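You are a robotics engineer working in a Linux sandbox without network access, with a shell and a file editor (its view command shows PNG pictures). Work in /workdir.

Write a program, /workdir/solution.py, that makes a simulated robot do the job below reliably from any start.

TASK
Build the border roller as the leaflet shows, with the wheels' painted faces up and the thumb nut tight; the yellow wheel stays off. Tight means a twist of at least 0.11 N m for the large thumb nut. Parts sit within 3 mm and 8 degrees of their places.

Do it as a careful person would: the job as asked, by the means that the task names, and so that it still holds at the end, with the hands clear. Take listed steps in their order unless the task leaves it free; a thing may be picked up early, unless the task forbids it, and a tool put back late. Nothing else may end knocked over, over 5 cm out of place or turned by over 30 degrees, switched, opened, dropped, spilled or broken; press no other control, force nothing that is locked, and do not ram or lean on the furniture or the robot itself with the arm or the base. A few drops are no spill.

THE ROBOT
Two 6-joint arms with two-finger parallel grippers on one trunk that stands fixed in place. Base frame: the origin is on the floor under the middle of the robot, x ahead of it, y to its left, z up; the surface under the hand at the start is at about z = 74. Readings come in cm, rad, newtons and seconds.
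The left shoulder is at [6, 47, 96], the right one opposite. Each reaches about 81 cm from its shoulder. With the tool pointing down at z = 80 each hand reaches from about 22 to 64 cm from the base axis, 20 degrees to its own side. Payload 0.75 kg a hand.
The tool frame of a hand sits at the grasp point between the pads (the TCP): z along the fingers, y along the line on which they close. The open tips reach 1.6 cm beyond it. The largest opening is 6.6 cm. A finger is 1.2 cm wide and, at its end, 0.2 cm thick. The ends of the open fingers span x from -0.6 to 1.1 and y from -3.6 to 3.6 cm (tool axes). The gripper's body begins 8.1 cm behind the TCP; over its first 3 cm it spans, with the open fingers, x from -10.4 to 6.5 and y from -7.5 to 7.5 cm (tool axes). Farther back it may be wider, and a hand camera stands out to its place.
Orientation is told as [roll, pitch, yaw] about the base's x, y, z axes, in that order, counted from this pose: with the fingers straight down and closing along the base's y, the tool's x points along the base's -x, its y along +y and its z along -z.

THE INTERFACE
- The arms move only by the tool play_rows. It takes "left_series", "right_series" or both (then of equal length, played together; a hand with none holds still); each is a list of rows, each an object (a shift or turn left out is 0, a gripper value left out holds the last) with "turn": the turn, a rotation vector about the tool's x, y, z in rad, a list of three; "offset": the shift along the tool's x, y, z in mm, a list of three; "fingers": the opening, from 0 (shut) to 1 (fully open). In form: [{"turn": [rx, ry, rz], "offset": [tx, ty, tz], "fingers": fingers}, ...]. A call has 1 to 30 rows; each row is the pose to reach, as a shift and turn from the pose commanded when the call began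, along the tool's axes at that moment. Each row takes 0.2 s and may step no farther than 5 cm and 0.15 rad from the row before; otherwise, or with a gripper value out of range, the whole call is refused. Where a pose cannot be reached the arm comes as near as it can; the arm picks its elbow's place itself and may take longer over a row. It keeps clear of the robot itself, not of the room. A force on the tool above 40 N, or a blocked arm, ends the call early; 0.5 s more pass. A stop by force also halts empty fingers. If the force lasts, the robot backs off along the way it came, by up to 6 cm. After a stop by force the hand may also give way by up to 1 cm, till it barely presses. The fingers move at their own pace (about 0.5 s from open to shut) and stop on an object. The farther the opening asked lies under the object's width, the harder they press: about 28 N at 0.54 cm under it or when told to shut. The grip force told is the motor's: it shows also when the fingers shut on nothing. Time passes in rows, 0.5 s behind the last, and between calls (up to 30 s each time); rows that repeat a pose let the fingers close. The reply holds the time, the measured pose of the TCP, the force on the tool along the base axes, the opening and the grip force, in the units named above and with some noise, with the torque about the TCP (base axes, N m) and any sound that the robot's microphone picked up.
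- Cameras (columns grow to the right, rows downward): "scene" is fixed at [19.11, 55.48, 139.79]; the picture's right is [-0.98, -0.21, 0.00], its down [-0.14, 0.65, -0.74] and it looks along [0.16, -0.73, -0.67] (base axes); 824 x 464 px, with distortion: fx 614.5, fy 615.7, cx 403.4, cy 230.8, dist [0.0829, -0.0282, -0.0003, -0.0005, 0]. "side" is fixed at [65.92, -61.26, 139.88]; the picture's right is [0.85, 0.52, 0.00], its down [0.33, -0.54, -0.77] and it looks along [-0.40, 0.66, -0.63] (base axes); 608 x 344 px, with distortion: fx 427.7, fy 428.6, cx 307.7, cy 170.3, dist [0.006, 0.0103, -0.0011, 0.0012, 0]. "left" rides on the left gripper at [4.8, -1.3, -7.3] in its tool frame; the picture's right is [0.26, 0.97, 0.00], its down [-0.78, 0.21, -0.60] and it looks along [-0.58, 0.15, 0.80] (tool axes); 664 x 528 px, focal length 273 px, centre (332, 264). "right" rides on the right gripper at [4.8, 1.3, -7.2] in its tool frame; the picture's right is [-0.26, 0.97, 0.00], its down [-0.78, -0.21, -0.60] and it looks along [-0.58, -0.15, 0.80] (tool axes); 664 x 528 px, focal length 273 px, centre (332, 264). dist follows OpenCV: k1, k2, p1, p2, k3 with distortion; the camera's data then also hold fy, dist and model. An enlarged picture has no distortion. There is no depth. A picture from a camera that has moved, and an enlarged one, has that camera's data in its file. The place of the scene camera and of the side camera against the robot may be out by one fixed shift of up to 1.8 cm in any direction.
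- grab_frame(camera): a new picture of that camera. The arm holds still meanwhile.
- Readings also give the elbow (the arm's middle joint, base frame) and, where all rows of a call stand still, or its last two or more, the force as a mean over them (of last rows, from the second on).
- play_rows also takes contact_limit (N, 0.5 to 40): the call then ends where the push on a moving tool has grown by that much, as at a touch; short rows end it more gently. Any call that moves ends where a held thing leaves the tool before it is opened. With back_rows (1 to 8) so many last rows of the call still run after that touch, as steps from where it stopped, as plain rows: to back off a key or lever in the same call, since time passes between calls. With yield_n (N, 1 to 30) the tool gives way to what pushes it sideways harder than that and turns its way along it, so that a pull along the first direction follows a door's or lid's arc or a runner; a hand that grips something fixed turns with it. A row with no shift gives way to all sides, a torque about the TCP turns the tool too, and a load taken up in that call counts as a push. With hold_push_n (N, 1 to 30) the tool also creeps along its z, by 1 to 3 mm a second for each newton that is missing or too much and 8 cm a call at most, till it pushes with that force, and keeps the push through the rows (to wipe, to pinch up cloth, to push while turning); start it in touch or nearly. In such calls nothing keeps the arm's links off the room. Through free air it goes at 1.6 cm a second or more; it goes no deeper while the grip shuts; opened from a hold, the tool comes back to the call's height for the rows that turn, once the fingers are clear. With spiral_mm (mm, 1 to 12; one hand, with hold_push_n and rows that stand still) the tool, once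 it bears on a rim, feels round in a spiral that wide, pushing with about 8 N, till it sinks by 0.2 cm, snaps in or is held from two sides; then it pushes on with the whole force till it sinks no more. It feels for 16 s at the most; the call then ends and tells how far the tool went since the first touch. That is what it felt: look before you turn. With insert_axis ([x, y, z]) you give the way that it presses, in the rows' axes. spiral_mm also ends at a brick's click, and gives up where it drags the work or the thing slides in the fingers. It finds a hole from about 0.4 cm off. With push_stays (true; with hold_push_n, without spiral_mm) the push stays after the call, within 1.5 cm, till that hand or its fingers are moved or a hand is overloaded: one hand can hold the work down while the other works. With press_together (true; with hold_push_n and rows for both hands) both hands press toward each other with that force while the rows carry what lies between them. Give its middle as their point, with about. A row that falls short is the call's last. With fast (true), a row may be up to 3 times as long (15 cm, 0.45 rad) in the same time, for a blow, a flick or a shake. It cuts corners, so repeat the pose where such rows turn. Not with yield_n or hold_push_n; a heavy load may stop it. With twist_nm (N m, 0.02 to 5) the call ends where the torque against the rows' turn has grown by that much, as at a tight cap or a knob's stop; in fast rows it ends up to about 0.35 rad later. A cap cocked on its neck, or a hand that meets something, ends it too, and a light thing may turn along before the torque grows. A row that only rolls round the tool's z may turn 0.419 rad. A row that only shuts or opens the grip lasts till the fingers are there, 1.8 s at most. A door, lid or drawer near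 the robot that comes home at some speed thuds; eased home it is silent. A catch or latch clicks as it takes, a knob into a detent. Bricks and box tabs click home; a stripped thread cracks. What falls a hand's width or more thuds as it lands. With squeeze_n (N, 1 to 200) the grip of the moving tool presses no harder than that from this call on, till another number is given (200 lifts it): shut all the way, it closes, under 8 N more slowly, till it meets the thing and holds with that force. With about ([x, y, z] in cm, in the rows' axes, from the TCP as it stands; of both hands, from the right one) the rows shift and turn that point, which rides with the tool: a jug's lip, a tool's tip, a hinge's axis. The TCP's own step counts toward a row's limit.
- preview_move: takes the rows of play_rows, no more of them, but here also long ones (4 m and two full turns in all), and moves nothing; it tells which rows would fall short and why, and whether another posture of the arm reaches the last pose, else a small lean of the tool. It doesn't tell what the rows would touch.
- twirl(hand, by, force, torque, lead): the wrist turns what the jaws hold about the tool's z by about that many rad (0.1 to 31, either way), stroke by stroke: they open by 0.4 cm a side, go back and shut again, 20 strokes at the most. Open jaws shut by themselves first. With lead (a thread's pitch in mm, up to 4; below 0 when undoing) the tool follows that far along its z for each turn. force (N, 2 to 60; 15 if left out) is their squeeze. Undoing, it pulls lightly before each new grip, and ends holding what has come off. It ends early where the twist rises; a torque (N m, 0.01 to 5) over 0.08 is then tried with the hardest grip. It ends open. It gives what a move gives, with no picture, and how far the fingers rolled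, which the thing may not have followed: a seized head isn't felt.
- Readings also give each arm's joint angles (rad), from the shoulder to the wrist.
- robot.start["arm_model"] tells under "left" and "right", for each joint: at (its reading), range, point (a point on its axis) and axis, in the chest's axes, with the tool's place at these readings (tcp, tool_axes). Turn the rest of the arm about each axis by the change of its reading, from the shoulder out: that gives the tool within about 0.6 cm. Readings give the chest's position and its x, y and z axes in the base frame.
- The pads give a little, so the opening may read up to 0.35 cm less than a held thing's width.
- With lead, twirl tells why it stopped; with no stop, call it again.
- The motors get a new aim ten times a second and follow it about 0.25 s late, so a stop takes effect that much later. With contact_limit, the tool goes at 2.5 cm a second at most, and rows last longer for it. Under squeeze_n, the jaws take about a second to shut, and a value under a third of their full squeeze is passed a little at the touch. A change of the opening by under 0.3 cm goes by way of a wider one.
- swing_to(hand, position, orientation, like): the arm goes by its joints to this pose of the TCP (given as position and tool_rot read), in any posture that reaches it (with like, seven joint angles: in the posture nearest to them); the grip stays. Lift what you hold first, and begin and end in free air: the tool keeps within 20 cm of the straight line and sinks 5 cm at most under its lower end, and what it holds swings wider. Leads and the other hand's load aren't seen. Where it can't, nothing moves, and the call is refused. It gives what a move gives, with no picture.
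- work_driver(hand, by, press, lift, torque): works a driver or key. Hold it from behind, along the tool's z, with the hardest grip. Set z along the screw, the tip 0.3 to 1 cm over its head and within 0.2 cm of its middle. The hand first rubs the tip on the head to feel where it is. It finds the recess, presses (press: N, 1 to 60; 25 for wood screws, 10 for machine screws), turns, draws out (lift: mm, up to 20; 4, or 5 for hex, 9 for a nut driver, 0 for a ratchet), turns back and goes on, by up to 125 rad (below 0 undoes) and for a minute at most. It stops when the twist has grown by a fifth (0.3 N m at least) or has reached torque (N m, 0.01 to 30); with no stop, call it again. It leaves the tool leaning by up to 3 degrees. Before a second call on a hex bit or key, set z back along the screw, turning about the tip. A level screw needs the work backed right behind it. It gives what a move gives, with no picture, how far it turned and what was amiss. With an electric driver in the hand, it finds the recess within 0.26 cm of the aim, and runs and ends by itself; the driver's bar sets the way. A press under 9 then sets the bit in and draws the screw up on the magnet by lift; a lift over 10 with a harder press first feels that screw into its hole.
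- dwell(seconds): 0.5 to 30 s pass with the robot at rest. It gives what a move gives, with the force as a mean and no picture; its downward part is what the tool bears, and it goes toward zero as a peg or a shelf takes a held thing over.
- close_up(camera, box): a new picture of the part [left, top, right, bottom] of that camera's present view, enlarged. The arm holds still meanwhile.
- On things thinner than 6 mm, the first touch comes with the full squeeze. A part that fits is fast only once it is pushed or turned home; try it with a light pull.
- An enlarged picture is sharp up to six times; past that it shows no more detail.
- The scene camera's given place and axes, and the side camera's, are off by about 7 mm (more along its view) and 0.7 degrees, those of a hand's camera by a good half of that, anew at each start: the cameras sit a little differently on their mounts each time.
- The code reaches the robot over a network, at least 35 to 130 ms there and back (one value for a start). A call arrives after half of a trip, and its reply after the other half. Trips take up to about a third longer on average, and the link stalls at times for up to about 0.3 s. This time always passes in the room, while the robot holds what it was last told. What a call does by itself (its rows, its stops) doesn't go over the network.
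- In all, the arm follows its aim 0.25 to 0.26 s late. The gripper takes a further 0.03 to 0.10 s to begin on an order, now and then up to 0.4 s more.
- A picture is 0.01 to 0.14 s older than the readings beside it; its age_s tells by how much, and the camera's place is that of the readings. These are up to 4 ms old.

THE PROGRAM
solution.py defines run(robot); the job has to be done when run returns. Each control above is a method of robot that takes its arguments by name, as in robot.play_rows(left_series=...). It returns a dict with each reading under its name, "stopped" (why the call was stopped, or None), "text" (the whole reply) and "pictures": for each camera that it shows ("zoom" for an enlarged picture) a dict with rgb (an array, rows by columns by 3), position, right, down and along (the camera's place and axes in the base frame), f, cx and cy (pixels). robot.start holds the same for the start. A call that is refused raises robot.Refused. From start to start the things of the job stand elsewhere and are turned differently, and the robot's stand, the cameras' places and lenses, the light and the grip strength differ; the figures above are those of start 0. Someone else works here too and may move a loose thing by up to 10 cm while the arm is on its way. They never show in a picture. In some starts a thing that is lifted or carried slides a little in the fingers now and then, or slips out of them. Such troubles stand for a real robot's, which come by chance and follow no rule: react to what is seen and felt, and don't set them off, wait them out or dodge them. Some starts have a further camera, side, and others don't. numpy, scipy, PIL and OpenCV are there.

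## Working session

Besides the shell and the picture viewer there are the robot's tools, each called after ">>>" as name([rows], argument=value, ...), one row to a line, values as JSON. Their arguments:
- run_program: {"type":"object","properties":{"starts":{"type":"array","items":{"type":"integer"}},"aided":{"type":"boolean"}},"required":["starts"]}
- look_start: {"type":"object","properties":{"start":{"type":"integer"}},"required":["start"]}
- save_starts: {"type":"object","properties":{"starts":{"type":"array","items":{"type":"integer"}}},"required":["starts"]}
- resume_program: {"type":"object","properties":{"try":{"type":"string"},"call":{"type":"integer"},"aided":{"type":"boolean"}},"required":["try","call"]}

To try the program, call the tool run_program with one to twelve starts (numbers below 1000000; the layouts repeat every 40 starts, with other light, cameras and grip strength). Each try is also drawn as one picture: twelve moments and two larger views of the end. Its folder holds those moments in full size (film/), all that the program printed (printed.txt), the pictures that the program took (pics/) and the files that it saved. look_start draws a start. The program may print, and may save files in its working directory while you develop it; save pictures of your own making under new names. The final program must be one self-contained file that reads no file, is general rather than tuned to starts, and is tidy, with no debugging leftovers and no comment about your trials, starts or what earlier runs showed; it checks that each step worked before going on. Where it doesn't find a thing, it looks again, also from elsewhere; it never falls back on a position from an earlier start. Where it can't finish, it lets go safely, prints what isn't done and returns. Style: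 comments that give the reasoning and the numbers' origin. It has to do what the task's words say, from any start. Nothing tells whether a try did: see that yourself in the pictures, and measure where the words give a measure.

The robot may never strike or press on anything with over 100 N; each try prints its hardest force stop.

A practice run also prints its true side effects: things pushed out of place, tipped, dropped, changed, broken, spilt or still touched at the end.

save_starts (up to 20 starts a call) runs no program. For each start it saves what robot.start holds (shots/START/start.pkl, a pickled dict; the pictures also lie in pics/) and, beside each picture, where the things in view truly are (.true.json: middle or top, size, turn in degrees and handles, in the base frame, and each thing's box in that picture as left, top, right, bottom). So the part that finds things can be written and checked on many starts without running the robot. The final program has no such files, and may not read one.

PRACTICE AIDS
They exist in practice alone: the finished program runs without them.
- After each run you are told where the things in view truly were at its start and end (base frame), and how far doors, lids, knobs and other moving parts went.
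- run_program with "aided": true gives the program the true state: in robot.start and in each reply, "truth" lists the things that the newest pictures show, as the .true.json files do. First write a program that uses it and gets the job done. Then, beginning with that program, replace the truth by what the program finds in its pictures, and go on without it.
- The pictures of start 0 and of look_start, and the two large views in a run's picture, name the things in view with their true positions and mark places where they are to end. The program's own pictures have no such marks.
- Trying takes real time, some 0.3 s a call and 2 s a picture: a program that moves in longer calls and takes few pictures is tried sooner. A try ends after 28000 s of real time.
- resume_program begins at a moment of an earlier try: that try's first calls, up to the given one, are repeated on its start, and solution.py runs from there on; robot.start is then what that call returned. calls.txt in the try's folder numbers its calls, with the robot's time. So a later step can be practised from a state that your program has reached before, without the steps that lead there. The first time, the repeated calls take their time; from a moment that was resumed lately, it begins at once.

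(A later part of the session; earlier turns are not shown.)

```bash
cd /workdir; cat src/a_base.py src/b_see.py
```

```text
"""Builds the border roller: spacer, blue, spacer, green, spacer, red wheel, thumb nut.

Lengths are in cm and angles in rad, in the base frame, unless a comment says otherwise.
"""
from collections import Counter, namedtuple
from contextlib import contextmanager

import cv2
import numpy as np
from scipy import ndimage
from scipy.optimize import least_squares
from scipy.spatial.transform import Rotation

TABLE = 74.0
UP = np.array([0.0, 0.0, 1.0])
TOOL_DOWN = np.diag([-1.0, 1.0, -1.0])   # the tool's axes at roll = pitch = yaw = 0
JOINTS = [0, 1, 3, 4, 5, 6]              # the third joint reading is a dummy
OPENING = 6.6
FINGER_TIP = 1.6                         # how far the tips reach beyond the TCP
WRIST = 20.0                             # how far the wrist lies behind it
import pickle, time, traceback #DEV
np.set_printoptions(precision=2, suppress=True, linewidth=200) #DEV
LOG = []; VIEWS = []; FITS = [] #DEV
def say(*a): print(f"[{LOG[-1][5] if LOG else 0:.0f}]", *a, file=open("dev.txt", "a"), flush=True) #DEV


class Trouble(Exception):
    """The job cannot go on."""


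class Setback(Exception):
    """A step did not work; the things have to be looked at afresh."""


def rot(vector):
    return Rotation.from_rotvec(vector).as_matrix()


def rot_vector(matrix):
    return Rotation.from_matrix(matrix).as_rotvec()


def wrap(angle):
    return (angle + np.pi) % (2 * np.pi) - np.pi


def heading(angle):
    return np.stack([np.cos(angle), np.sin(angle), np.zeros_like(angle)], -1)


def at(xy, height):
    """The point, or points, at that height above the table."""
    xy = np.asarray(xy, float)[..., :2]
    return np.concatenate([xy, np.full_like(xy[..., :1], TABLE + height)], -1)


def flat_distance(a, b):
    return float(np.hypot(a[0] - b[0], a[1] - b[1]))


def line_distance(p, a, b):
    """From p to the line between a and b, seen from above."""
    offset, line = (p - a)[..., :2], (b - a)[..., :2]
    share = np.clip((offset * line).sum(-1) / (line ** 2).sum(-1), 0, 1)
    return np.linalg.norm(offset - share[..., None] * line, axis=-1)


def attitude(yaw, lean=0.0):
    """Tool axes with the jaws closing level, the hand camera facing the heading `yaw`,
    and the fingers leaning towards that heading."""
    yaw, lean = np.broadcast_arrays(yaw, lean)
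    along = np.sin(lean)[..., None] * heading(yaw) - np.cos(lean)[..., None] * UP
    across = heading(yaw + np.pi / 2)
    return np.stack([np.cross(across, along), across, along], -1)


def yaw_of(R):
    return np.arctan2(-R[..., 0, 1], R[..., 1, 1])


# ---------------------------------------------------------------- the arms

class Chain:
    """One arm's kinematics, from robot.start["arm_model"]."""

    def __init__(self, start, side):
        model = start["arm_model"][side]
        chest_axes = np.array(start["chest axes"], float).T
        chest = np.array(start["chest position"], float)
        self.home = np.array(model["at"])[JOINTS]
        self.limits = np.array(model["range"])[JOINTS]
        self.points = np.array(model["point"])[JOINTS] @ chest_axes.T + chest
        self.axes = np.array(model["axis"])[JOINTS] @ chest_axes.T
        self.axes /= np.linalg.norm(self.axes, axis=1)[:, None]
        self.tcp = chest_axes @ np.array(model["tcp"]) + chest
        self.tool = Rotation.from_matrix(chest_axes @ np.array(model["tool_axes"]).T).as_matrix()

    def _links(self, q):
        turns = rot(self.axes * (q - self.home)[:, None])
        R, t, points, axes = np.eye(3), np.zeros(3), [], []
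        for point, axis, turn in zip(self.points, self.axes, turns):
            points.append(R @ point + t)
            axes.append(R @ axis)
            t = t + R @ (point - turn @ point)
            R = R @ turn
        return R @ self.tcp + t, R @ self.tool, np.array(points), np.array(axes)

    def forward(self, q):
        return self._links(q)[:2]

    def inverse(self, p, R, q):
        """Joint angles near q for the pose, and the error left (turns count with the lever
        from wrist to TCP)."""
        for _ in range(60):
            now_p, now_R, points, axes = self._links(q)
            error = np.r_[p - now_p, WRIST * rot_vector(R @ now_R.T)]
            if np.linalg.norm(error) < 1e-4:
                break
            jac = np.vstack([np.cross(axes, now_p - points).T, WRIST * axes.T])
            step = np.linalg.solve(jac.T @ jac + 0.05 * np.eye(6), jac.T @ error)
            q = np.clip(q + step * min(1, 0.3 / np.abs(step).max()), *self.limits.T)
        return q, np.linalg.norm(error)


class Arm:
    """An arm with its hand camera. p and R are the tool's true pose: the readings, put
    right by `errors` (six joint offsets, the camera's shift and its turn on the mount)."""

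    # Command minus reading of each joint after it has moved in its minus and in its plus
    # direction. Friction makes the two differ; gravity shifts both at shoulder and elbow.
    LAG = np.array([[-0.003, -0.048, -0.02, -0.002, -0.003, -0.002], [0.003, -0.008, 0.0, 0.002, 0.003, 0.002]])

    def __init__(self, robot, side):
        self.robot, self.side = robot, side
        self.sign = 1 if side == "left" else -1
        self.chain = Chain(robot.start, side)
        self.shoulder = self.chain.points[1]
        self.errors = np.zeros(12)
        self.lag = self.LAG.copy()
        self._take(robot.start)
        self.command = self.q + self.LAG.mean(0)
        self.anchored = False  # whether `command` is known for sure
        self.picture = robot.start["pictures"][side]
        p, R = self.chain.forward(self.q)
        axes = np.array([self.picture[name] for name in ("right", "down", "along")], float).T
        self.mount_p = R.T @ (self.picture["position"] - p)
        self.mount_R = Rotation.from_matrix(R.T @ axes).as_matrix()
        self.mat_colour = np.ones(3)
        self.clear = None      # where in its picture the open fingers leave the view free

    def _take(self, reply):
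        """The pose is read finer than the joints are, so the joints are found from it."""
        self.reply = reply
        p = np.array(reply[self.side + "_position"], float)
        R = Rotation.from_euler("xyz", reply[self.side + "_tool_rot"]).as_matrix() @ TOOL_DOWN
        self.q = self.chain.inverse(p, R, np.array(reply[self.side + "_joint angles"])[JOINTS])[0]
        self.width = reply[self.side + "_grip_width"]

    @property
    def p(self):
        return self.chain.forward(self.q + self.errors[:6])[0]

    @property
    def R(self):
        return self.chain.forward(self.q + self.errors[:6])[1]

    @property
    def twist(self):
        """The torque against a clockwise turn of the upright tool, in N m."""
        return self.reply[self.side + "_moment"][2]

    def camera_pose(self, q, errors=None):
        errors = self.errors if errors is None else errors
        p, R = self.chain.forward(q + errors[:6])
        return p + R @ (self.mount_p + errors[6:9]), R @ self.mount_R @ rot(errors[9:])

    def outward(self, p):
        """The heading from the shoulder to p."""
        return np.arctan2(p[..., 1] - self.shoulder[1], p[..., 0] - self.shoulder[0])

    def roll(self, p, R):
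        """About how far the wrist is rolled in that pose."""
        return wrap(yaw_of(R) - self.outward(p - WRIST * R[..., 2]))

    def joints_for(self, p, R):
        """Joint readings at which the tool truly has this pose, elbow up."""
        seed = np.array([-self.sign * self.outward(p - WRIST * R[:, 2]), 0.5, 1.2, 0, 1.3, self.sign * self.roll(p, R)])
        q, error = self.chain.inverse(p, R, np.clip(seed, *self.chain.limits.T))
        if error > 0.05:
            raise Setback(f"the {self.side} arm cannot reach {np.round(p, 1)}")
        return q - self.errors[:6]

    def row(self, q):
        """The row that commands these joint angles."""
        (p, R), (base_p, base_R) = self.chain.forward(q), self.chain.forward(self.command)
        return {"offset": (10 * base_R.T @ (p - base_p)).tolist(), "turn": rot_vector(base_R.T @ R).tolist()}

    def reaches(self, p, R):
        """Whether the robot would let the tool go straight down to that pose."""
        rows = [self.row(self.joints_for(p, R) + self.lag[1])]
        return "fall short" not in self.robot.preview_move(**{self.side + "_series": rows})["text"]

    def anchor(self):
        """Rows count from the commanded pose, which is not told: command a known one.
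        For free air only."""
        self.command = self.q + self.LAG.mean(0)
        p, R = self.chain.forward(self.command)
        rpy = Rotation.from_matrix(R @ TOOL_DOWN).as_euler("xyz")
        self._take(self.robot.swing_to(hand=self.side, position=p.tolist(), orientation=rpy.tolist(),
                                       like=self.reply[self.side + "_joint angles"]))
        self.anchored = True

    def play(self, path, opening=None, **options):
        """Commands the joint vectors in `path`, with rows put in between to stay well under
        the limits of 5 cm and 0.15 rad a row."""
        poses, before = [], self.command
        for q in path:
            (p, R), (last_p, last_R) = self.chain.forward(q), self.chain.forward(before)
            count = int(max(np.linalg.norm(p - last_p) / 4, np.linalg.norm(rot_vector(R @ last_R.T)) / 0.135)) + 1
            poses += [before + (q - before) * (step + 1) / count for step in range(count)]
            before = q
        fingers = {} if opening is None else {"fingers": float(min(1, opening / OPENING))}
        for first in range(0, len(poses), 25):
            part = poses[first:first + 25]
            rows = [{**self.row(q), **fingers} for q in part]
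            q0 = self.q #DEV
            self._take(self.robot.play_rows(**{self.side + "_series": rows}, **options))
            self.command = part[-1]
            LOG.append((self.side, q0, self.q, self.command, len(rows), self.reply["clock"], self.reply[self.side + "_ft_force"], self.width)) #DEV
            if self.reply["stopped"]:
                say("STOPPED", self.reply["stopped"], self.p, self.width, self.reply[self.side + "_ft_force"]) #DEV
                self.command, self.anchored = self.q, False
                raise Setback(f"the {self.side} arm was stopped: {self.reply['stopped']}")

    def follow(self, goals, opening=None, learn=True):
        """Takes the joints through `goals`. Each is commanded ahead by its lag for the way
        it goes, and in free air that lag is learnt anew from where the joint comes to rest."""
        path, before, lag, way = [], self.q, self.command - self.q, np.zeros(6)
        for goal in goals:
            way = np.where(np.abs(goal - before) > 3e-4, np.sign(goal - before), way)
            lag = np.where(way > 0, self.lag[1], np.where(way < 0, self.lag[0], lag))
            path.append(goal + lag)
            before = goal
        self.play(path + path[-1:], opening)
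        if learn and self.anchored:
            seen = np.clip(self.command - self.q, self.LAG[0] - 0.02, self.LAG[1] + 0.02)
            self.lag += 0.7 * (seen - self.lag) * np.array([way < 0, way > 0])

    def move(self, p, R=None, pace=2.5, opening=None, learn=True):
        """The TCP goes to p along a straight line, at `pace` cm a row."""
        from_p, from_R = self.p, self.R
        turn = np.zeros(3) if R is None else rot_vector(R @ from_R.T)
        count = int(max(np.linalg.norm(p - from_p) / pace, np.linalg.norm(turn) / 0.1)) + 1
        q, goals = self.q + self.errors[:6], []
        for share in np.arange(1, count + 1) / count:
            q = self.chain.inverse(from_p + share * (p - from_p), rot(share * turn) @ from_R, q)[0]
            goals.append(q - self.errors[:6])
        self.follow(goals, opening, learn)
        if self.verbose: say("     move to", p - TABLE * UP, "err mm", 10 * (self.p - p), "deg", 57.3 * rot_vector(self.R @ (rot(turn) @ from_R).T), "F", self.reply[self.side + "_ft_force"], "w", self.width) #DEV
    verbose = False #DEV

    def travel(self, p, R, opening=None):
        """A long move through free air, straight in joint space but never below its ends."""
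        goal = self.joints_for(p, R)
        count = int(max(np.linalg.norm(p - self.p) / 3, np.abs(goal - self.q).max() / 0.11)) + 1
        goals = []
        for share in np.arange(1, count + 1) / count:
            q = self.q + share * (goal - self.q) + self.errors[:6]
            via_p, via_R = self.chain.forward(q)
            via_p[2] = max(via_p[2], self.p[2] + share * (p[2] - self.p[2]))
            goals.append(self.chain.inverse(via_p, via_R, q)[0] - self.errors[:6])
        self.follow(goals, opening)
        if self.verbose: say("     travel to", p - TABLE * UP, "err mm", 10 * (self.p - p), "deg", 57.3 * rot_vector(self.R @ R.T), "w", self.width) #DEV

    def jaws(self, opening, **options):
        self.play([self.command] * 3, opening, **options)

    def relax(self):
        """Commands the middle of each joint's friction band. The arm stays where it is,
        but no longer tends to creep on in the direction it came."""
        self.play([self.q + self.lag.mean(0)] * 2)

    def roll_to(self, angle, pace, **options):
        """Turns the last joint alone, to that angle clockwise from its middle as seen along
        the fingers. Returns whether it got there without being stopped."""
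        turn = angle + self.sign * self.command[5]
        count = int(abs(turn) / pace) + 1
        rows = [{"turn": [0.0, 0.0, float(turn * step / count)]} for step in [*range(1, count + 1), count]]
        before = self.q
        self._take(self.robot.play_rows(**{self.side + "_series": rows}, **options))
        q0 = before; r = self.reply; say(f"   roll t={r['clock']} q7 {-self.sign * q0[5]:.3f}->{-self.sign * self.q[5]:.3f} of {angle:.3f} M", r[self.side + "_moment"], "F", r[self.side + "_ft_force"], "w", self.width, r[self.side + "_grasp_force"], (r["stopped"] or "")[:70], [l for l in r["text"].split("\n") if "sound" in l or "heard" in l]) #DEV
        if self.reply["stopped"]:
            self.command, self.anchored = np.r_[before[:5], self.q[5]], False
            return False
        self.command = np.r_[self.command[:5], -self.sign * angle]
        return True

    def look(self, centre=None, radius=3.0):
        """A picture of the hand camera, enlarged to a ball round `centre` if that is given."""
        if centre is None:
            return View(self.robot.grab_frame(camera=self.side)["pictures"][self.side], self)
        c, R = self.camera_pose(self.q)
        x, y, z = (centre - c) @ R
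        pic = self.picture
        rows, columns = pic["rgb"].shape[:2]
        z = max(z, 1.0)
        u, v = pic["cx"] + pic["f"] * x / z, pic["cy"] + pic["f"] * y / z
        # Off its axis the wide lens stretches a ball by 1 / cos of the angle.
        half = min(pic["f"] * radius * np.linalg.norm([x, y, z]) / z ** 2, rows / 2)
        u, v = np.clip(u, half, columns - half), np.clip(v, half, rows - half)
        box = [int(u - half), int(v - half), int(u + half), int(v + half)]
        return View(self.robot.close_up(camera=self.side, box=box)["pictures"]["zoom"], self)


# ---------------------------------------------------------------- seeing

# A round thing is known by its rims: radius, depth under the top face, and the arc that shows.
# An arc is a range of the cosine between the rim's outward normal and the way to the camera.
# The sizes were measured in enlarged pictures.
Shape = namedtuple("Shape", "radius height rims")
ALL, NEAR, FAR = (-1, 1), (0.4, 1), (-1, -0.4)
WHEEL = Shape(2.6, 1.6, [(0.435, 0, ALL), (1.1, 0, ALL), (2.2, 0, ALL)])
SPACER = Shape(1.0, 0.8, [(0.44, 0, ALL), (0.96, 0, FAR), (0.98, 0.8, NEAR), (0.44, 0.7, (-1, -0.8))])
NUT = Shape(1.25, 1.4, [(0.34, 0, ALL), (1.15, 0, ALL)])
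HEAD = Shape(1.9, 1.8, [(1.88, 0.2, ALL)])
AXLE = Shape(0.4, 10.3, [(0.2, 0, ALL), (0.3, 0.1, (-1, 0.3))])
GRIP = Shape(1.4, 1.8, [])                                     # the handle's far end
STACKED_WHEEL = WHEEL._replace(rims=WHEEL.rims[1:])            # the axle hides the hole
STACKED_SPACER = SPACER._replace(rims=[(0.98, 0, ALL)])

# Hues as (log red/green, log blue/green) against the grey mat, measured likewise.
PAINTS = {"blue": (-0.34, 0.52), "green": (-0.43, -0.64), "red": (0.9, -0.14), "yellow": (0.13, -1.0)}
GREY, HUB, BRASS = (0, 0), (0.17, -0.29), (0.2, -0.85)
BROWN, WOOD, BOARD = (0.29, -0.13), (0.2, -0.33), (0.3, -0.55)    # handle, bare table, drying board

SHAPES = {"spacer": SPACER, "nut": NUT, "handle": AXLE, **dict.fromkeys(PAINTS, WHEEL)}
STACKED = {"spacer": STACKED_SPACER, "nut": NUT, **dict.fromkeys(PAINTS, STACKED_WHEEL)}


def hue_distance(colour, wanted):
    hue = np.log(colour[..., ::2] + 0.02) - np.log(colour[..., 1:2] + 0.02)
    return np.linalg.norm(hue - wanted, axis=-1)


def edge_field(image, blur):
    """Each pixel's edge as (cos, sin) of twice its normal's angle, so that light-to-dark and
    dark-to-light count alike. The length nears 1 where a colour steps by far more than 10 %."""
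    smooth = np.log(cv2.GaussianBlur(image, (0, 0), blur) + 0.08)
    down, right = np.gradient(smooth * 2.5 * blur, axis=(0, 1))
    size = np.sqrt((right ** 2 + down ** 2).sum(2)) + 1e-6
    field = np.dstack([(right ** 2 - down ** 2).sum(2), 2 * (right * down).sum(2)])
    return (field / (size * (size + 0.1))[..., None]).astype(np.float32)


class View:
    """A picture of a hand camera, taken at the arm's last reading. Colours count against
    the mat's, which takes out each camera's cast and brightness."""

    def __init__(self, picture, arm):
        self.arm, self.q, self.raw = arm, arm.q, picture["rgb"]
        self.f, self.middle = picture["f"], np.array([picture["cx"], picture["cy"]])
        self.update()
        VIEWS.append((arm.side, self.c, self.R, self.f, self.middle, arm.mat_colour, arm.p, arm.R)); self.number = len(VIEWS) - 1 #DEV

    def update(self):
        self.c, self.R = self.arm.camera_pose(self.q)
        rgb = (self.raw / self.arm.mat_colour).astype(np.float32)
        # An overexposed channel is taken to be as bright as the brightest.
        self.rgb = np.where(self.raw >= 248, rgb.max(2, keepdims=True), rgb)

    def project(self, points, pose=None):
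        c, R = pose or (self.c, self.R)
        local = (points - c) @ R
        return self.middle + self.f * local[..., :2] / np.maximum(local[..., 2:], 1e-3)

    def sample(self, points, image=None, corner=0):
        """The colours at a 2-d array of points; black outside the picture."""
        pixels = (self.project(points) - corner).astype(np.float32)
        return cv2.remap(self.rgb if image is None else image, pixels, None, cv2.INTER_LINEAR)

    def colour(self, centre, radius):
        """The median colour on a level circle."""
        turns = np.linspace(0, 2 * np.pi, 48, endpoint=False)
        return np.median(self.sample(centre + radius * heading(turns)[None])[0], axis=0)

    def kind_at(self, shape, centre):
        """What the colours on the top face make of a thing whose rims fit there."""
        face = self.colour(centre, 0.75)
        if shape is SPACER:
            return "spacer" if hue_distance(face, GREY) < 0.25 else None
        if shape is NUT:
            # Seen from straight above the brass glints, and outshines the mat.
            return "nut" if hue_distance(face, BRASS) < 0.55 or face.mean() > 1.15 else None
        # The wooden hub tells a wheel from the leaflet's prints, whose hubs are olive.
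        paint = self.colour(centre, 1.65)
        kind = min(PAINTS, key=lambda name: hue_distance(paint, PAINTS[name]))
        return kind if hue_distance(face, HUB) < 0.35 and hue_distance(paint, PAINTS[kind]) < 0.5 else None

    def fit(self, shape, centre, reach, rise=0.0, tilt=0.0, axis=UP):
        """Lays the shape's rims on the picture's edges, within `reach` to the side of `centre`
        (the middle of the top face), `rise` along the axis and `tilt` of the axis.
        Returns the centre, the axis and the match, 0 to 1."""
        FITS.append((self.number, tuple(shape), centre, reach, rise, tilt, axis, traceback.extract_stack()[-2].name)) #DEV
        toward = self.c - centre
        side = np.cross(axis, toward + 1e-3)
        side /= np.linalg.norm(side)
        frame = np.array([np.cross(side, axis), side, axis])
        # Rising along the line of sight leaves the thing's place in the picture alone.
        shifts = np.array([frame[0], side, toward / (toward @ axis)])
        ring = heading(np.linspace(0, 2 * np.pi, 40, endpoint=False))
        arcs = [(r, depth, ring[(ring[:, 0] >= lo) & (ring[:, 0] <= hi)]) for r, depth, (lo, hi) in shape.rims]
        points = np.vstack([r * arc - depth * UP for r, depth, arc in arcs])
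        tangents = np.vstack([np.cross(UP, arc) for _, _, arc in arcs]) @ frame
        run = self.project(centre + points @ frame + 0.01 * tangents) - self.project(centre + points @ frame)
        angle = 2 * np.arctan2(run[:, 0], -run[:, 1])
        normals = np.stack([np.cos(angle), np.sin(angle)], -1)

        bounds = self.project(centre + (1.5 * reach + 1.3 * shape.radius + rise) * ring @ frame)
        corner = np.clip(bounds.min(0) - 8, 0, None).astype(int)
        end = np.clip(bounds.max(0) + 8, 0, 1e4).astype(int)
        crop = self.rgb[corner[1]:end[1], corner[0]:end[0]]
        if min(crop.shape[:2]) < 10:
            return centre, axis, 0.0
        scale = self.f / np.linalg.norm(toward)

        def match(poses, field):
            turned = (points + np.cross(poses[:, None, 3:], points)) @ frame
            edges = self.sample(centre + poses[:, None, :3] @ shifts + turned, field, corner)
            return (edges * normals).sum(2).mean(1)

        # Cross-entropy search: draw poses, keep the best, draw again from their spread.
        random = np.random.default_rng(0)
        limit = np.array([reach, reach, rise, tilt, tilt, 0])
        size = max(rim[0] for rim in shape.rims)
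        coarse = max(0.03 * size + 0.012 * reach, 0.8 / scale)
        fine = max(0.012, 0 if rise else 0.02 * size, 0.8 / scale)    # the distance may be 2 % out
        field = edge_field(crop, coarse * scale)
        draws = int(min(8000, (300 + 4 * (reach / coarse) ** 2) * (1 + 8 * rise)))
        poses = random.uniform(-1, 1, (draws, 6)) * limit * [1, 1, 0.8, 0.3, 0.3, 0]
        poses = poses[np.argsort(-match(poses, field))[:1]]
        spread = np.diag(np.minimum(limit, [1.5 * coarse, 1.5 * coarse, 0.2, 0.08, 0.08, 0]) ** 2)
        for step in range(16 if rise else 8):
            if step == 5:
                field = edge_field(crop, fine * scale)
            poses = np.clip(random.multivariate_normal(poses.mean(0), spread, 300 if rise else 100), -limit, limit)
            scores = match(poses, field)
            poses = poses[np.argsort(-scores)[:len(poses) // 10]]
            spread = 0.2 * spread + 1.6 * np.cov(poses.T)
        best = poses.mean(0)
        return centre + best[:3] @ shifts, rot(best[3:] @ frame) @ axis, float(scores.max())
```

```bash
cd /workdir; cat src/c_find.py src/d_plan.py
```

```text
# ---------------------------------------------------------------- finding the things

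# The table is searched on this grid, which spans what the two arms reach.
CELL = 0.2
GRID = np.stack(np.meshgrid(np.arange(12, 72, CELL), np.arange(-42, 42, CELL), [TABLE], indexing="ij"), -1)[:, :, 0]

# The handle's half width along its length, from the axle.
HANDLE_LENGTH = 17.8
HANDLE_OUTLINE = [(2.2, 0.95), (4.5, 0.95), (11, 1.45), (16.4, 1.35), (17.4, 1.0), (HANDLE_LENGTH, 0)]

Sighting = namedtuple("Sighting", "thing view pixel")


class Thing:
    """A part that stands on the table. p is the middle of its top face, for the handle the
    axle's tip; `way` is the heading from the axle along the handle."""

    def __init__(self, kind, p, way=0.0):
        self.kind, self.shape, self.way = kind, SHAPES[kind], way
        self.p = at(p, self.shape.height)

    @property
    def end(self):
        """The other end of its middle line, which for a round part is a point."""
        return self.p + (HANDLE_LENGTH - GRIP.radius if self.kind == "handle" else 1e-6) * heading(self.way)


def band(image, inner, outer):
    """The mean of a grid image over a ring round each cell."""
    steps = np.arange(-int(outer / CELL), int(outer / CELL) + 1) * CELL
    distance = np.hypot(*np.meshgrid(steps, steps))
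    kernel = ((distance >= inner) & (distance <= outer)).astype(np.float32)
    return cv2.filter2D(image.astype(np.float32), -1, kernel / kernel.sum())


def peaks(score, least):
    """The grid points of a score's peaks, the best first."""
    cells = np.argwhere((score == ndimage.maximum_filter(score, 11)) & (score > least))
    found = []
    for cell in sorted(map(tuple, cells), key=lambda cell: -score[cell]):
        if all(flat_distance(GRID[cell], other) > 2 for other in found):
            found.append(GRID[cell])
    return found


def learn_camera(arm, views):
    """The mat fills most of the table, so its colour is the median of what is not dark.
    What is dark from every pose is the arm's own fingers."""
    colours = np.vstack([view.sample(GRID[100:215:3, 125:295:3], view.raw).reshape(-1, 3) for view in views])
    light = colours.mean(1)
    arm.mat_colour = np.median(colours[light > 0.5 * np.percentile(light, 80)], axis=0)
    lightest = np.max([view.raw.mean(2) for view in views], axis=0) / arm.mat_colour.mean()
    arm.clear = cv2.erode((lightest > 0.55).astype(np.float32), np.ones((9, 9)))


def find_wheels(views, kinds):
    """Sightings of the wheels. An uncalibrated arm sees a thing up to 6 cm off its place,
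    but there is one wheel of each colour, so the colour tells which sightings go together."""
    seen = {kind: [] for kind in kinds}
    for view in views:
        top = view.sample(GRID + WHEEL.height * UP)
        for kind in kinds:
            painted = hue_distance(top, PAINTS[kind]) < 0.4
            for point in peaks(band(painted, 1.3, 2.1) - band(painted, 0, 0.9), 0.6)[:3]:
                centre, _, match = view.fit(WHEEL, point + WHEEL.height * UP, 0.4)
                if match > 0.5 and view.kind_at(WHEEL, centre) == kind:
                    seen[kind].append((view, centre))
    sightings = []
    for kind, found in seen.items():
        groups = [[(view, b) for view, b in found if flat_distance(a, b) < 7] for _, a in found]
        group = max(groups, key=len, default=[])
        if group:
            wheel = Thing(kind, np.median([centre for _, centre in group], axis=0))
            sightings += [Sighting(wheel, view, view.project(centre)) for view, centre in group]
    return sightings


def calibrate(arms, sightings):
    """Finds each arm's errors and the things' places together, so that the sightings of a
    thing from all poses of both arms agree. Returns the sightings that do."""
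    things = list(dict.fromkeys(s.thing for s in sightings))
    # What the task tells of the errors: 2 to 6 degrees in all, and a camera some
    # millimetres and under a degree off its mount. The places are hardly held at all.
    spread = np.r_[np.radians([2, 1.5, 1.5, 3, 2, 3]), [0.5] * 3, np.radians([0.4] * 3)]
    spread = np.r_[spread, spread, [20] * 2 * len(things)]
    expected = np.concatenate([np.zeros(24)] + [thing.p[:2] for thing in things])

    def misses(x):
        """In units of 0.3 pixels of the whole picture, the scatter of a fit."""
        errors = dict(zip(arms, x[:24].reshape(2, 12)))
        points = {thing: np.r_[xy, thing.p[2]] for thing, xy in zip(things, x[24:].reshape(-1, 2))}
        poses = {view: view.arm.camera_pose(view.q, errors[view.arm]) for view in {s.view for s in sightings}}
        return np.array([(s.view.project(points[s.thing], poses[s.view]) - s.pixel)
                         * s.view.arm.picture["f"] / s.view.f / 0.3 for s in sightings])

    def residuals(x, softness):
        miss = misses(x)
        miss /= (1 + (miss ** 2).sum(1, keepdims=True) / softness ** 2) ** 0.25
        return np.r_[miss.ravel(), (x - expected) / spread]

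    x = np.r_[arms[0].errors, arms[1].errors, expected[24:]]
    for softness, cut in ((10, 30), (3, 6), (3, 6)):
        x = least_squares(residuals, x, args=(softness,), x_scale="jac", max_nfev=15).x
        sightings = [s for s, miss in zip(sightings, misses(x)) if np.linalg.norm(miss) < cut]
        if len(sightings) < 10:
            raise Trouble("the parts are not seen well enough to calibrate the arms")
    for arm, errors in zip(arms, x[:24].reshape(2, 12)):
        arm.errors = errors
    for thing, xy in zip(things, x[24:].reshape(-1, 2)):
        thing.p = at(xy, thing.shape.height)
    calibrate.rms = misses(x).std() * .3 #DEV
    return sightings


def plan_view(views):
    """The table from above: the median of all views at the height of the low parts. Tall
    things and prints on the slanting leaflet lie elsewhere in each view, and fade."""
    level = GRID + 0.7 * UP
    stack = np.array([view.sample(level) for view in views])
    shown = np.array([view.sample(level, view.arm.clear) > 0.99 for view in views])
    stack[~shown] = np.inf
    middle = (shown.sum(0) // 2)[None, :, :, None]
    return np.nan_to_num(np.take_along_axis(np.sort(stack, axis=0), middle, 0)[0], posinf=0)


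def is_ground(colour):
    """Grey mat or the wooden table beside it."""
    return ((hue_distance(colour, GREY) < 0.17) | (hue_distance(colour, WOOD) < 0.17)) & (colour.mean(-1) > 0.45)


def showing(views, point, radius):
    """The views that have the ground round that point clear of the fingers, and not too aslant."""
    around = point + radius * heading(np.arange(6.0))[None]
    return [view for view in views if view.sample(around, view.arm.clear).min() > 0.99
            and flat_distance(view.c, point) < 1.5 * (view.c[2] - TABLE)]


def find_small_parts(views, plan):
    """Sightings of spacers and nut: spots darker or yellower than the ground round them,
    whose rims fit in most views that show them."""
    ground = cv2.medianBlur(np.clip(150 * plan, 1, 255).astype(np.uint8), 25) / 150
    share = plan / ground
    spots = {"spacer": share.mean(2) < 0.75, "nut": share[..., 2] < 0.75 * share[..., 1]}
    sightings = []
    for kind, spot in spots.items():
        shape = SHAPES[kind]
        for point in peaks(band(spot, 0, shape.radius) - band(spot, 1.8, 2.4), 0.45)[:20]:
            near = showing(views, point, 1.5)
            fits = [(view, *view.fit(shape, at(point, shape.height), 0.8)) for view in near]
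            fits = [(view, centre) for view, centre, _, match in fits
                    if match > 0.55 and view.kind_at(shape, centre) == kind
                    and is_ground(view.colour(at(centre, 0.7), 2.0))]
            if fits and len(fits) >= len(near) / 2:
                thing = Thing(kind, np.median([centre for _, centre in fits], axis=0))
                sightings += [Sighting(thing, view, view.project(centre)) for view, centre in fits]
    return sightings


def find_handle(views, plan):
    """The handle's outline, tried at all headings: brown inside, ground outside. The head
    counts by being anything but ground, since wheels may cover it."""
    brown = ((hue_distance(plan, BROWN) < 0.19) & (plan.mean(2) < 0.75)).astype(np.float32)
    ground = is_ground(plan) * (1 - brown)
    head = band(1 - ground, 1.2, 1.9)
    steps = np.arange(-100, 101) * CELL
    x, y = np.meshgrid(steps, steps, indexing="ij")
    scores = {}
    for way in np.radians(np.arange(-180, 180, 3)):
        along, across = x * np.cos(way) + y * np.sin(way), np.abs(y * np.cos(way) - x * np.sin(way))
        outside = np.where(along < HANDLE_LENGTH, across - np.interp(along, *zip(*HANDLE_OUTLINE)),
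                           np.hypot(along - HANDLE_LENGTH, across))
        inner, outer = (along > 2.8) & (outside < 0), (along > 2.8) & (outside > 0.2) & (outside < 1.2)
        score = (cv2.filter2D(brown, -1, inner / inner.sum(), borderType=cv2.BORDER_CONSTANT)
                 * cv2.filter2D(ground, -1, outer / outer.sum(), borderType=cv2.BORDER_CONSTANT) * (1 + head) / 2)
        cell = np.unravel_index(score.argmax(), score.shape)
        scores[Thing("handle", GRID[cell], way)] = score[cell]

    def support(handle):
        """The outline fits nearly as well end for end, but the head's rim does not."""
        top = at(handle.p, HEAD.height)
        matches = sorted(view.fit(HEAD, top, 1.5)[2] for view in showing(views, top, 2.5))
        find_handle.all.append((round(float(scores[handle]), 2), np.round(matches, 2))) #DEV
        return scores[handle] + np.mean(matches[-3:] or [0])

    find_handle.all = [] #DEV
    best = max(scores, key=scores.get)
    find_handle.score = scores[best] #DEV
    turned = max((handle for handle in scores if np.cos(handle.way - best.way) < 0), key=scores.get)
    return max(best, turned, key=support) if scores[best] > 0.45 else None


# ---------------------------------------------------------------- room to move

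REACH = 59.3            # shoulder to wrist; the arm is straight at 60.6
EASY_REACH = 55.5       # beyond this the elbow grows hard to set finely
TRAVEL_HEIGHT = 13.5    # of the fingertips: over the axle (10.3) and the globe segments (10.9)
PLATFORM = 17.5, 10.5   # the front edge and the height of the robot's platform, as preview_move keeps them
AXLE_GRIP = 6.0         # the height at which the handle is gripped by its axle
YAWS = np.radians(np.arange(-180, 180, 15))
LEANS = np.radians([0, 10, 15, 20, 25, 30, 35, 40, -10, -20, -28])
ATTITUDES = attitude(YAWS, LEANS[:, None])

# The underside of the gripper's body, from the task's figures, then the hand camera and the wrist.
BODY = np.array([(x, y, -8.1) for x in np.linspace(-10.4, 6.5, 8) for y in np.linspace(-7.5, 7.5, 7)
                 if x > -6 or abs(y) < 3]
                + [(x, y, -6.6) for x in (3.5, 6.3) for y in (-2.8, 0, 2.8)]
                + [(x, 0, -13) for x in (-10.4, 6.5)]
                + [(x, y, -19) for x, y in ((5, 0), (-5, 0), (0, 5), (0, -5))])
BODY_GAP, FINGER_GAP = (0.3, 2.5, 2), (-0.2, 1.0, 10)    # the least and the wanted room, and its weight
IMPOSSIBLE = 1000.0


def shortfall(gap, least, wanted, weight):
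    """The cost of having less room than wanted."""
    return weight * np.maximum(wanted - gap, 0) ** 2 + IMPOSSIBLE * (gap < least)


def stack_gap(points, tip):
    """From points to the stack under the axle's tip. A touch would topple it, so it counts
    as 1 cm wider than its wheels."""
    offset = points - tip
    return np.maximum(np.hypot(offset[..., 0], offset[..., 1]) - WHEEL.radius - 1, offset[..., 2])


def placed(points, p, R):
    """Points of the tool, at its poses p and R."""
    return p[..., None, :] + points @ np.swapaxes(R, -1, -2)


def finger_points(opening):
    """The outer edges of the fingers, which widen from their tips to the body. The slopes
    are those at which preview_move lets them near the platform."""
    return np.array([(x, side * (opening / 2 + 0.3 + 0.4 * back), FINGER_TIP - back) for back in (0, 1.6, 3.5, 5.5, 7.5)
                     for x in (-0.6 - 0.36 * back, 1.1 + 0.26 * back) for side in (-1, 1)])


def jaw_opening(shape):
    """0.8 cm of air on each side of the thing, as far as the jaws go."""
    return min(OPENING, 2 * shape.radius + 1.6)


def grip_offset(shape, R):
    """From the middle of a thing's top face to the TCP that grips it with these tool axes.
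    The tips' lowest corner stays clear of what the thing stands on; the axle is gripped on
    its plain shank."""
    sine, cosine = np.abs(R[..., 2, 0]), -R[..., 2, 2]
    tips = (AXLE_GRIP if shape is AXLE else 0.15 if shape is SPACER else 0.3) + 0.6 * sine
    crossing = tips + (0.35 if shape is SPACER else 0.6)    # where the tool's axis meets the thing's
    along = (crossing - tips) / cosine - FINGER_TIP
    return (crossing - shape.height)[..., None] * UP + along[..., None] * R[..., 2]


class Room:
    """What stands round the work, as far as the hands can meet it."""

    def __init__(self, plan, things):
        self.failed = []    # arm, place and tool axes of the steps that went wrong
        x, y = GRID[:, 0, 0], GRID[0, :, 1]
        places = np.vstack([(thing.p, thing.end) for thing in things])
        # The leaflet's white foot is not surely told from the mat, so it is taken to begin
        # right behind the farthest thing. The drying board is the wood to the right.
        self.leaflet = places[:, 0].max() + 4
        wood = (hue_distance(plan, BOARD) < 0.3).sum(0) * CELL > 15
        right_end = places[:, 1].min()
        self.board = min(right_end - 3, 1 + max(y[wood & (y < right_end)], default=right_end))
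        mat = (hue_distance(plan, GREY) < 0.15) & (plan.mean(2) > 0.6)
        self.left = y[mat[(x > places[:, 0].min()) & (x < self.leaflet)].mean(0) > 0.6].max()
        self.near = max(PLATFORM[0], x[mat[:, (y > self.board) & (y < self.left)].mean(1) > 0.6].min())

    def clearance(self, points, things):
        """How far points are from things and surroundings, the table aside. Leaflet and globe
        segments lean away by 36 and 13 degrees."""
        x, y, height = points[..., 0], points[..., 1], points[..., 2] - TABLE
        gaps = [(self.leaflet - x) * 0.81 + height * 0.59,
                np.maximum(y - self.board + 0.23 * height, height - 11.5),
                np.maximum(x - PLATFORM[0], height - PLATFORM[1])]
        for thing in things:
            away = line_distance(points, thing.p, thing.end)
            if thing.kind == "handle":
                gaps += [np.maximum(away - HEAD.radius, height - HEAD.height), stack_gap(points, thing.p)]
            else:
                gaps.append(np.maximum(away - thing.shape.radius, height - thing.shape.height))
        return np.min(gaps, axis=0)

    def free(self, points, things):
        """How far points on the table are from the things and from the mat's edge."""
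        x, y = points[..., 0], points[..., 1]
        gaps = [x - self.near, self.leaflet - x, y - self.board, self.left - y]
        for thing in things:
            radius = WHEEL.radius if thing.kind == "handle" else thing.shape.radius
            gaps.append(line_distance(points, thing.p, thing.end) - radius)
        return np.min(gaps, axis=0)

    def cost(self, arm, p, R, opening, things):
        """How awkward poses are: a stretched arm, a rolled wrist, little room for the hand,
        or a failure there before. It includes rising from there to the travel height."""
        wrist = p - WRIST * R[..., 2] - arm.shoulder
        raised = wrist + (TABLE + TRAVEL_HEIGHT + FINGER_TIP - p[..., 2:]) * UP
        stretch = np.maximum(np.linalg.norm(wrist, axis=-1), np.linalg.norm(raised, axis=-1))
        roll = np.abs(arm.roll(p, R))
        body = placed(BODY, p, R)
        body_gap = np.minimum(self.clearance(body, things), body[..., 2] - TABLE + 0.5).min(-1)
        finger_gap = self.clearance(placed(finger_points(opening), p, R), things).min(-1)
        # The trace of one set of axes in the other is over 2.9 where they differ by under 18 degrees.
        failures = sum((np.linalg.norm(p - failed_p, axis=-1) < 3) & ((R * failed_R).sum((-1, -2)) > 2.9)
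                       for failed_arm, failed_p, failed_R in self.failed if failed_arm is arm)
        return (shortfall(REACH - stretch, 0, REACH - EASY_REACH, 1) + 0.3 * roll ** 2 + IMPOSSIBLE * (roll > 2.85)
                + shortfall(body_gap, *BODY_GAP) + shortfall(finger_gap, *FINGER_GAP) + 8 * failures)

    def grips(self, arm, shape, tops, things, R=ATTITUDES):
        """The cost of gripping a shape whose top is at `tops`, by lean and yaw."""
        if tops.ndim > 1:
            return np.array([self.grips(arm, shape, top, things, R) for top in tops])
        return self.cost(arm, tops + grip_offset(shape, R), R, jaw_opening(shape), things)


# ---------------------------------------------------------------- choosing what to do

ORDER = ["spacer", "blue", "spacer", "green", "spacer", "red", "nut"]    # from the leaflet

HOLD_AT = 14.5          # how far from the axle the second hand holds the handle
HOLD_LEANS = np.radians([20, 28, 36, -20, -28])
ARMS_APART = 19.0       # the gripper's body spans 10.4 to one side and 7.5 to the others

# In the units of Room.cost: leaning the tool, and each extra carry.
LEAN_COST = (np.degrees(LEANS[:, None]) / 10) ** 2
CARRY_COST = 12.0

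# A thing, the arm and the tool axes to pick it up and to put it on. Without a spot it goes on the axle.
Carry = namedtuple("Carry", "cost thing arm pick_R put_R spot", defaults=[None])


def stack_height(count):
    return HEAD.height + sum(SHAPES[kind].height for kind in ORDER[:count])


def cheapest(costs):
    return np.unravel_index(np.argmin(costs), costs.shape)


def view_offset(arm):
    """Where the axle's tip lies in the tool's frame when the camera looks straight down on
    it: well clear of a wheel in the fingers, and 2.5 cm beyond their tips."""
    return np.array([4.3, -1.2 * arm.sign, FINGER_TIP + 2.5])


def hold_poses(tips, ways):
    """The poses in which a hand can hold the handle's far end, leaning away from the axle."""
    ways = np.asarray(ways)[..., None]
    R = attitude(ways + np.pi * (HOLD_LEANS > 0), HOLD_LEANS)
    return at(tips, GRIP.height)[..., None, :] + HOLD_AT * heading(ways) + grip_offset(GRIP, R), R


class Planner:
    """Knows where the things are, and weighs the ways of building."""

    def __init__(self, arms):
        self.arms = arms
        self.parts, self.handle, self.room = [], None, None    # parts: those lying on the table
        self.built = 0                                         # how much of ORDER is on the axle

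    def others(self, *without):
        return [thing for thing in self.parts + [self.handle] if thing not in without]

    def other_arm(self, arm):
        return self.arms[arm is self.arms[0]]

    def spots(self, radius, things):
        """Points 2 cm apart where a thing of that radius has room on the mat."""
        points = GRID[::10, ::10].reshape(-1, 3)
        return points[self.room.free(points, things) > radius]

    def look_costs(self, arm, tips):
        """Of looking straight down on the axle, by yaw."""
        R = ATTITUDES[0]
        return self.room.cost(arm, tips[..., None, :] - R @ view_offset(arm), R, 0, [])

    def reach_costs(self, arm, tips):
        """Of working on the axle's tip with the tool upright."""
        grips = self.room.grips(arm, NUT, tips, [], ATTITUDES[:1])[..., 0, :]
        return np.maximum(self.look_costs(arm, tips), grips).min(-1)

    def hold_costs(self, arm, tips, ways):
        """Of holding the handle, by lean, while the other arm works at the axle."""
        p, R = hold_poses(tips, ways)
        costs = self.room.cost(arm, p, R, jaw_opening(GRIP), [part for part in self.parts if part.kind not in ORDER])
        wrist, tips = p - WRIST * R[..., 2], tips[..., None, :]
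        gaps = line_distance(tips, wrist, arm.shoulder), line_distance(wrist, tips, self.other_arm(arm).shoulder)
        return costs + shortfall(np.minimum(*gaps), ARMS_APART, ARMS_APART + 4, 0.2)

    def screw_costs(self, tips, ways):
        """Of tightening the nut with the left and with the right arm."""
        return np.array([self.reach_costs(arm, tips) + self.hold_costs(self.other_arm(arm), tips, ways).min(-1)
                         for arm in self.arms])

    def crowding(self, part, tips):
        """The cost of picking the part when the axle stands at `tips`."""
        things = self.others(part, self.handle)
        costs = np.min([self.room.grips(arm, part.shape, part.p, things) for arm in self.arms], axis=0) + LEAN_COST
        best = np.unravel_index(np.argsort(costs, axis=None)[:80], costs.shape)
        R = ATTITUDES[best]
        p = part.p + grip_offset(part.shape, R)
        body, fingers = (stack_gap(placed(points, p, R), tips[:, None, None]).min(-1)
                         for points in (BODY, finger_points(jaw_opening(part.shape))))
        return (costs[best] + shortfall(body, *BODY_GAP) + shortfall(fingers, *FINGER_GAP)).min(-1)

    def route_costs(self, arm, part, tops):
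        """Of picking the part at `tops`, and of putting it on the axle, each by lean and yaw.
        The part has to stay level, so the lean is the same for both."""
        picks = self.room.grips(arm, part.shape, tops, self.others(part))
        seat = at(self.handle.p, stack_height(self.built + 1))
        puts = self.room.grips(arm, part.shape, seat, self.others(part, self.handle))
        return picks + LEAN_COST, np.maximum(puts, self.look_costs(arm, self.handle.p)) + LEAN_COST

    def direct(self, arm, part):
        picks, puts = self.route_costs(arm, part, part.p)
        costs = picks.min(1) + puts.min(1)
        lean = costs.argmin()
        return Carry(costs[lean], part, arm, ATTITUDES[lean, picks[lean].argmin()], ATTITUDES[lean, puts[lean].argmin()])

    def relays(self, part):
        """For each arm, the best way to set the part down where it can be taken to the axle."""
        things = self.others(part)
        spots = self.spots(part.shape.radius + 1.5, things)
        spots = at(spots[np.argsort(np.linalg.norm(spots - self.handle.p, axis=1))[:120]], part.shape.height)
        routes = [self.route_costs(arm, part, spots) for arm in self.arms]
        onward = np.min([(picks.min(-1) + puts.min(-1)).min(-1) for picks, puts in routes], axis=0)
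        onward += CARRY_COST + 0.05 * np.linalg.norm(spots - part.p, axis=1)
        for arm in self.arms:
            picks = self.room.grips(arm, part.shape, part.p, things) + LEAN_COST
            puts = self.room.grips(arm, part.shape, spots, things)
            costs = onward[:, None, None] + puts + picks.min(1)[:, None]
            spot, lean, yaw = cheapest(costs)
            yield Carry(costs.min(), part, arm, ATTITUDES[lean, picks[lean].argmin()], ATTITUDES[lean, yaw], spots[spot])

    def next_carry(self):
        parts = [part for part in self.parts if part.kind == ORDER[self.built]]
        options = [self.direct(arm, part) for part in parts for arm in self.arms]
        if min(option.cost for option in options) > CARRY_COST:
            options += [option for part in parts for option in self.relays(part)]
        return min(options, key=lambda option: option.cost)

    def handle_carry(self):
        """The handle is best built on where both arms reach the axle from above and one
        can hold its far end. Returns how to get it there, or None if it may stay."""
        handle, room, parts = self.handle, self.room, self.parts
        spots = self.spots(HEAD.radius + 1, parts)
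        near = [np.linalg.norm(spots - at(arm.shoulder, 0), axis=1) for arm in self.arms]
        tips = np.vstack([handle.p, at(spots[np.argsort(np.max(near, axis=0))[:160]], AXLE.height)])
        steps = np.arange(-8, 9)                     # turns of up to 120 degrees, in steps of YAWS
        turns = steps * (YAWS[1] - YAWS[0])
        ways = handle.way + turns

        # About half of the parts need a relay for each arm that does not reach the axle.
        costs = self.screw_costs(tips[:, None], ways).min(0)
        for arm in self.arms:
            costs += (len(ORDER) - self.built) / 2 * np.minimum(self.reach_costs(arm, tips), CARRY_COST)[:, None]
        costs += sum(self.crowding(part, tips) for part in parts if part.kind in ORDER)[:, None]
        costs += shortfall(tips[:, :1] - PLATFORM[0], 0, 8, 1)    # room for the open fingers at the lowest wheel
        stay = costs[0, steps == 0][0]

        def outlines(share):
            """The handle's middle line at that share of its way, by station and turn."""
            along = np.linspace(0, HANDLE_LENGTH - GRIP.radius, 9)[:, None] * heading(handle.way + share * turns)[:, None]
            return at(handle.p + share * (tips - handle.p), HEAD.height)[:, None, None] + along

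        costs += shortfall(room.free(outlines(1), parts).min(-1) - HEAD.radius, 0.5, 2, 3)
        for share in (0.25, 0.5, 0.75):
            costs += IMPOSSIBLE * (room.clearance(outlines(share), []).min(-1) < HEAD.radius)
        costs += CARRY_COST + 0.05 * np.linalg.norm(tips - handle.p, axis=1)[:, None] + turns ** 2

        options = []
        for arm in self.arms:
            picks = room.grips(arm, AXLE, handle.p, []) + LEAN_COST
            puts = room.grips(arm, AXLE, tips, [])
            total = costs[..., None, None] + picks + np.stack([np.roll(puts, -step, -1) for step in steps], 1)
            tip, turn, lean, yaw = cheapest(total)
            R = ATTITUDES[lean, yaw]
            options.append(Carry(total.min(), handle, arm, R, rot(turns[turn] * UP) @ R, tips[tip]))
        best = min(options, key=lambda option: option.cost)
        self.stay = stay #DEV
        return best if best.cost < stay else None
```

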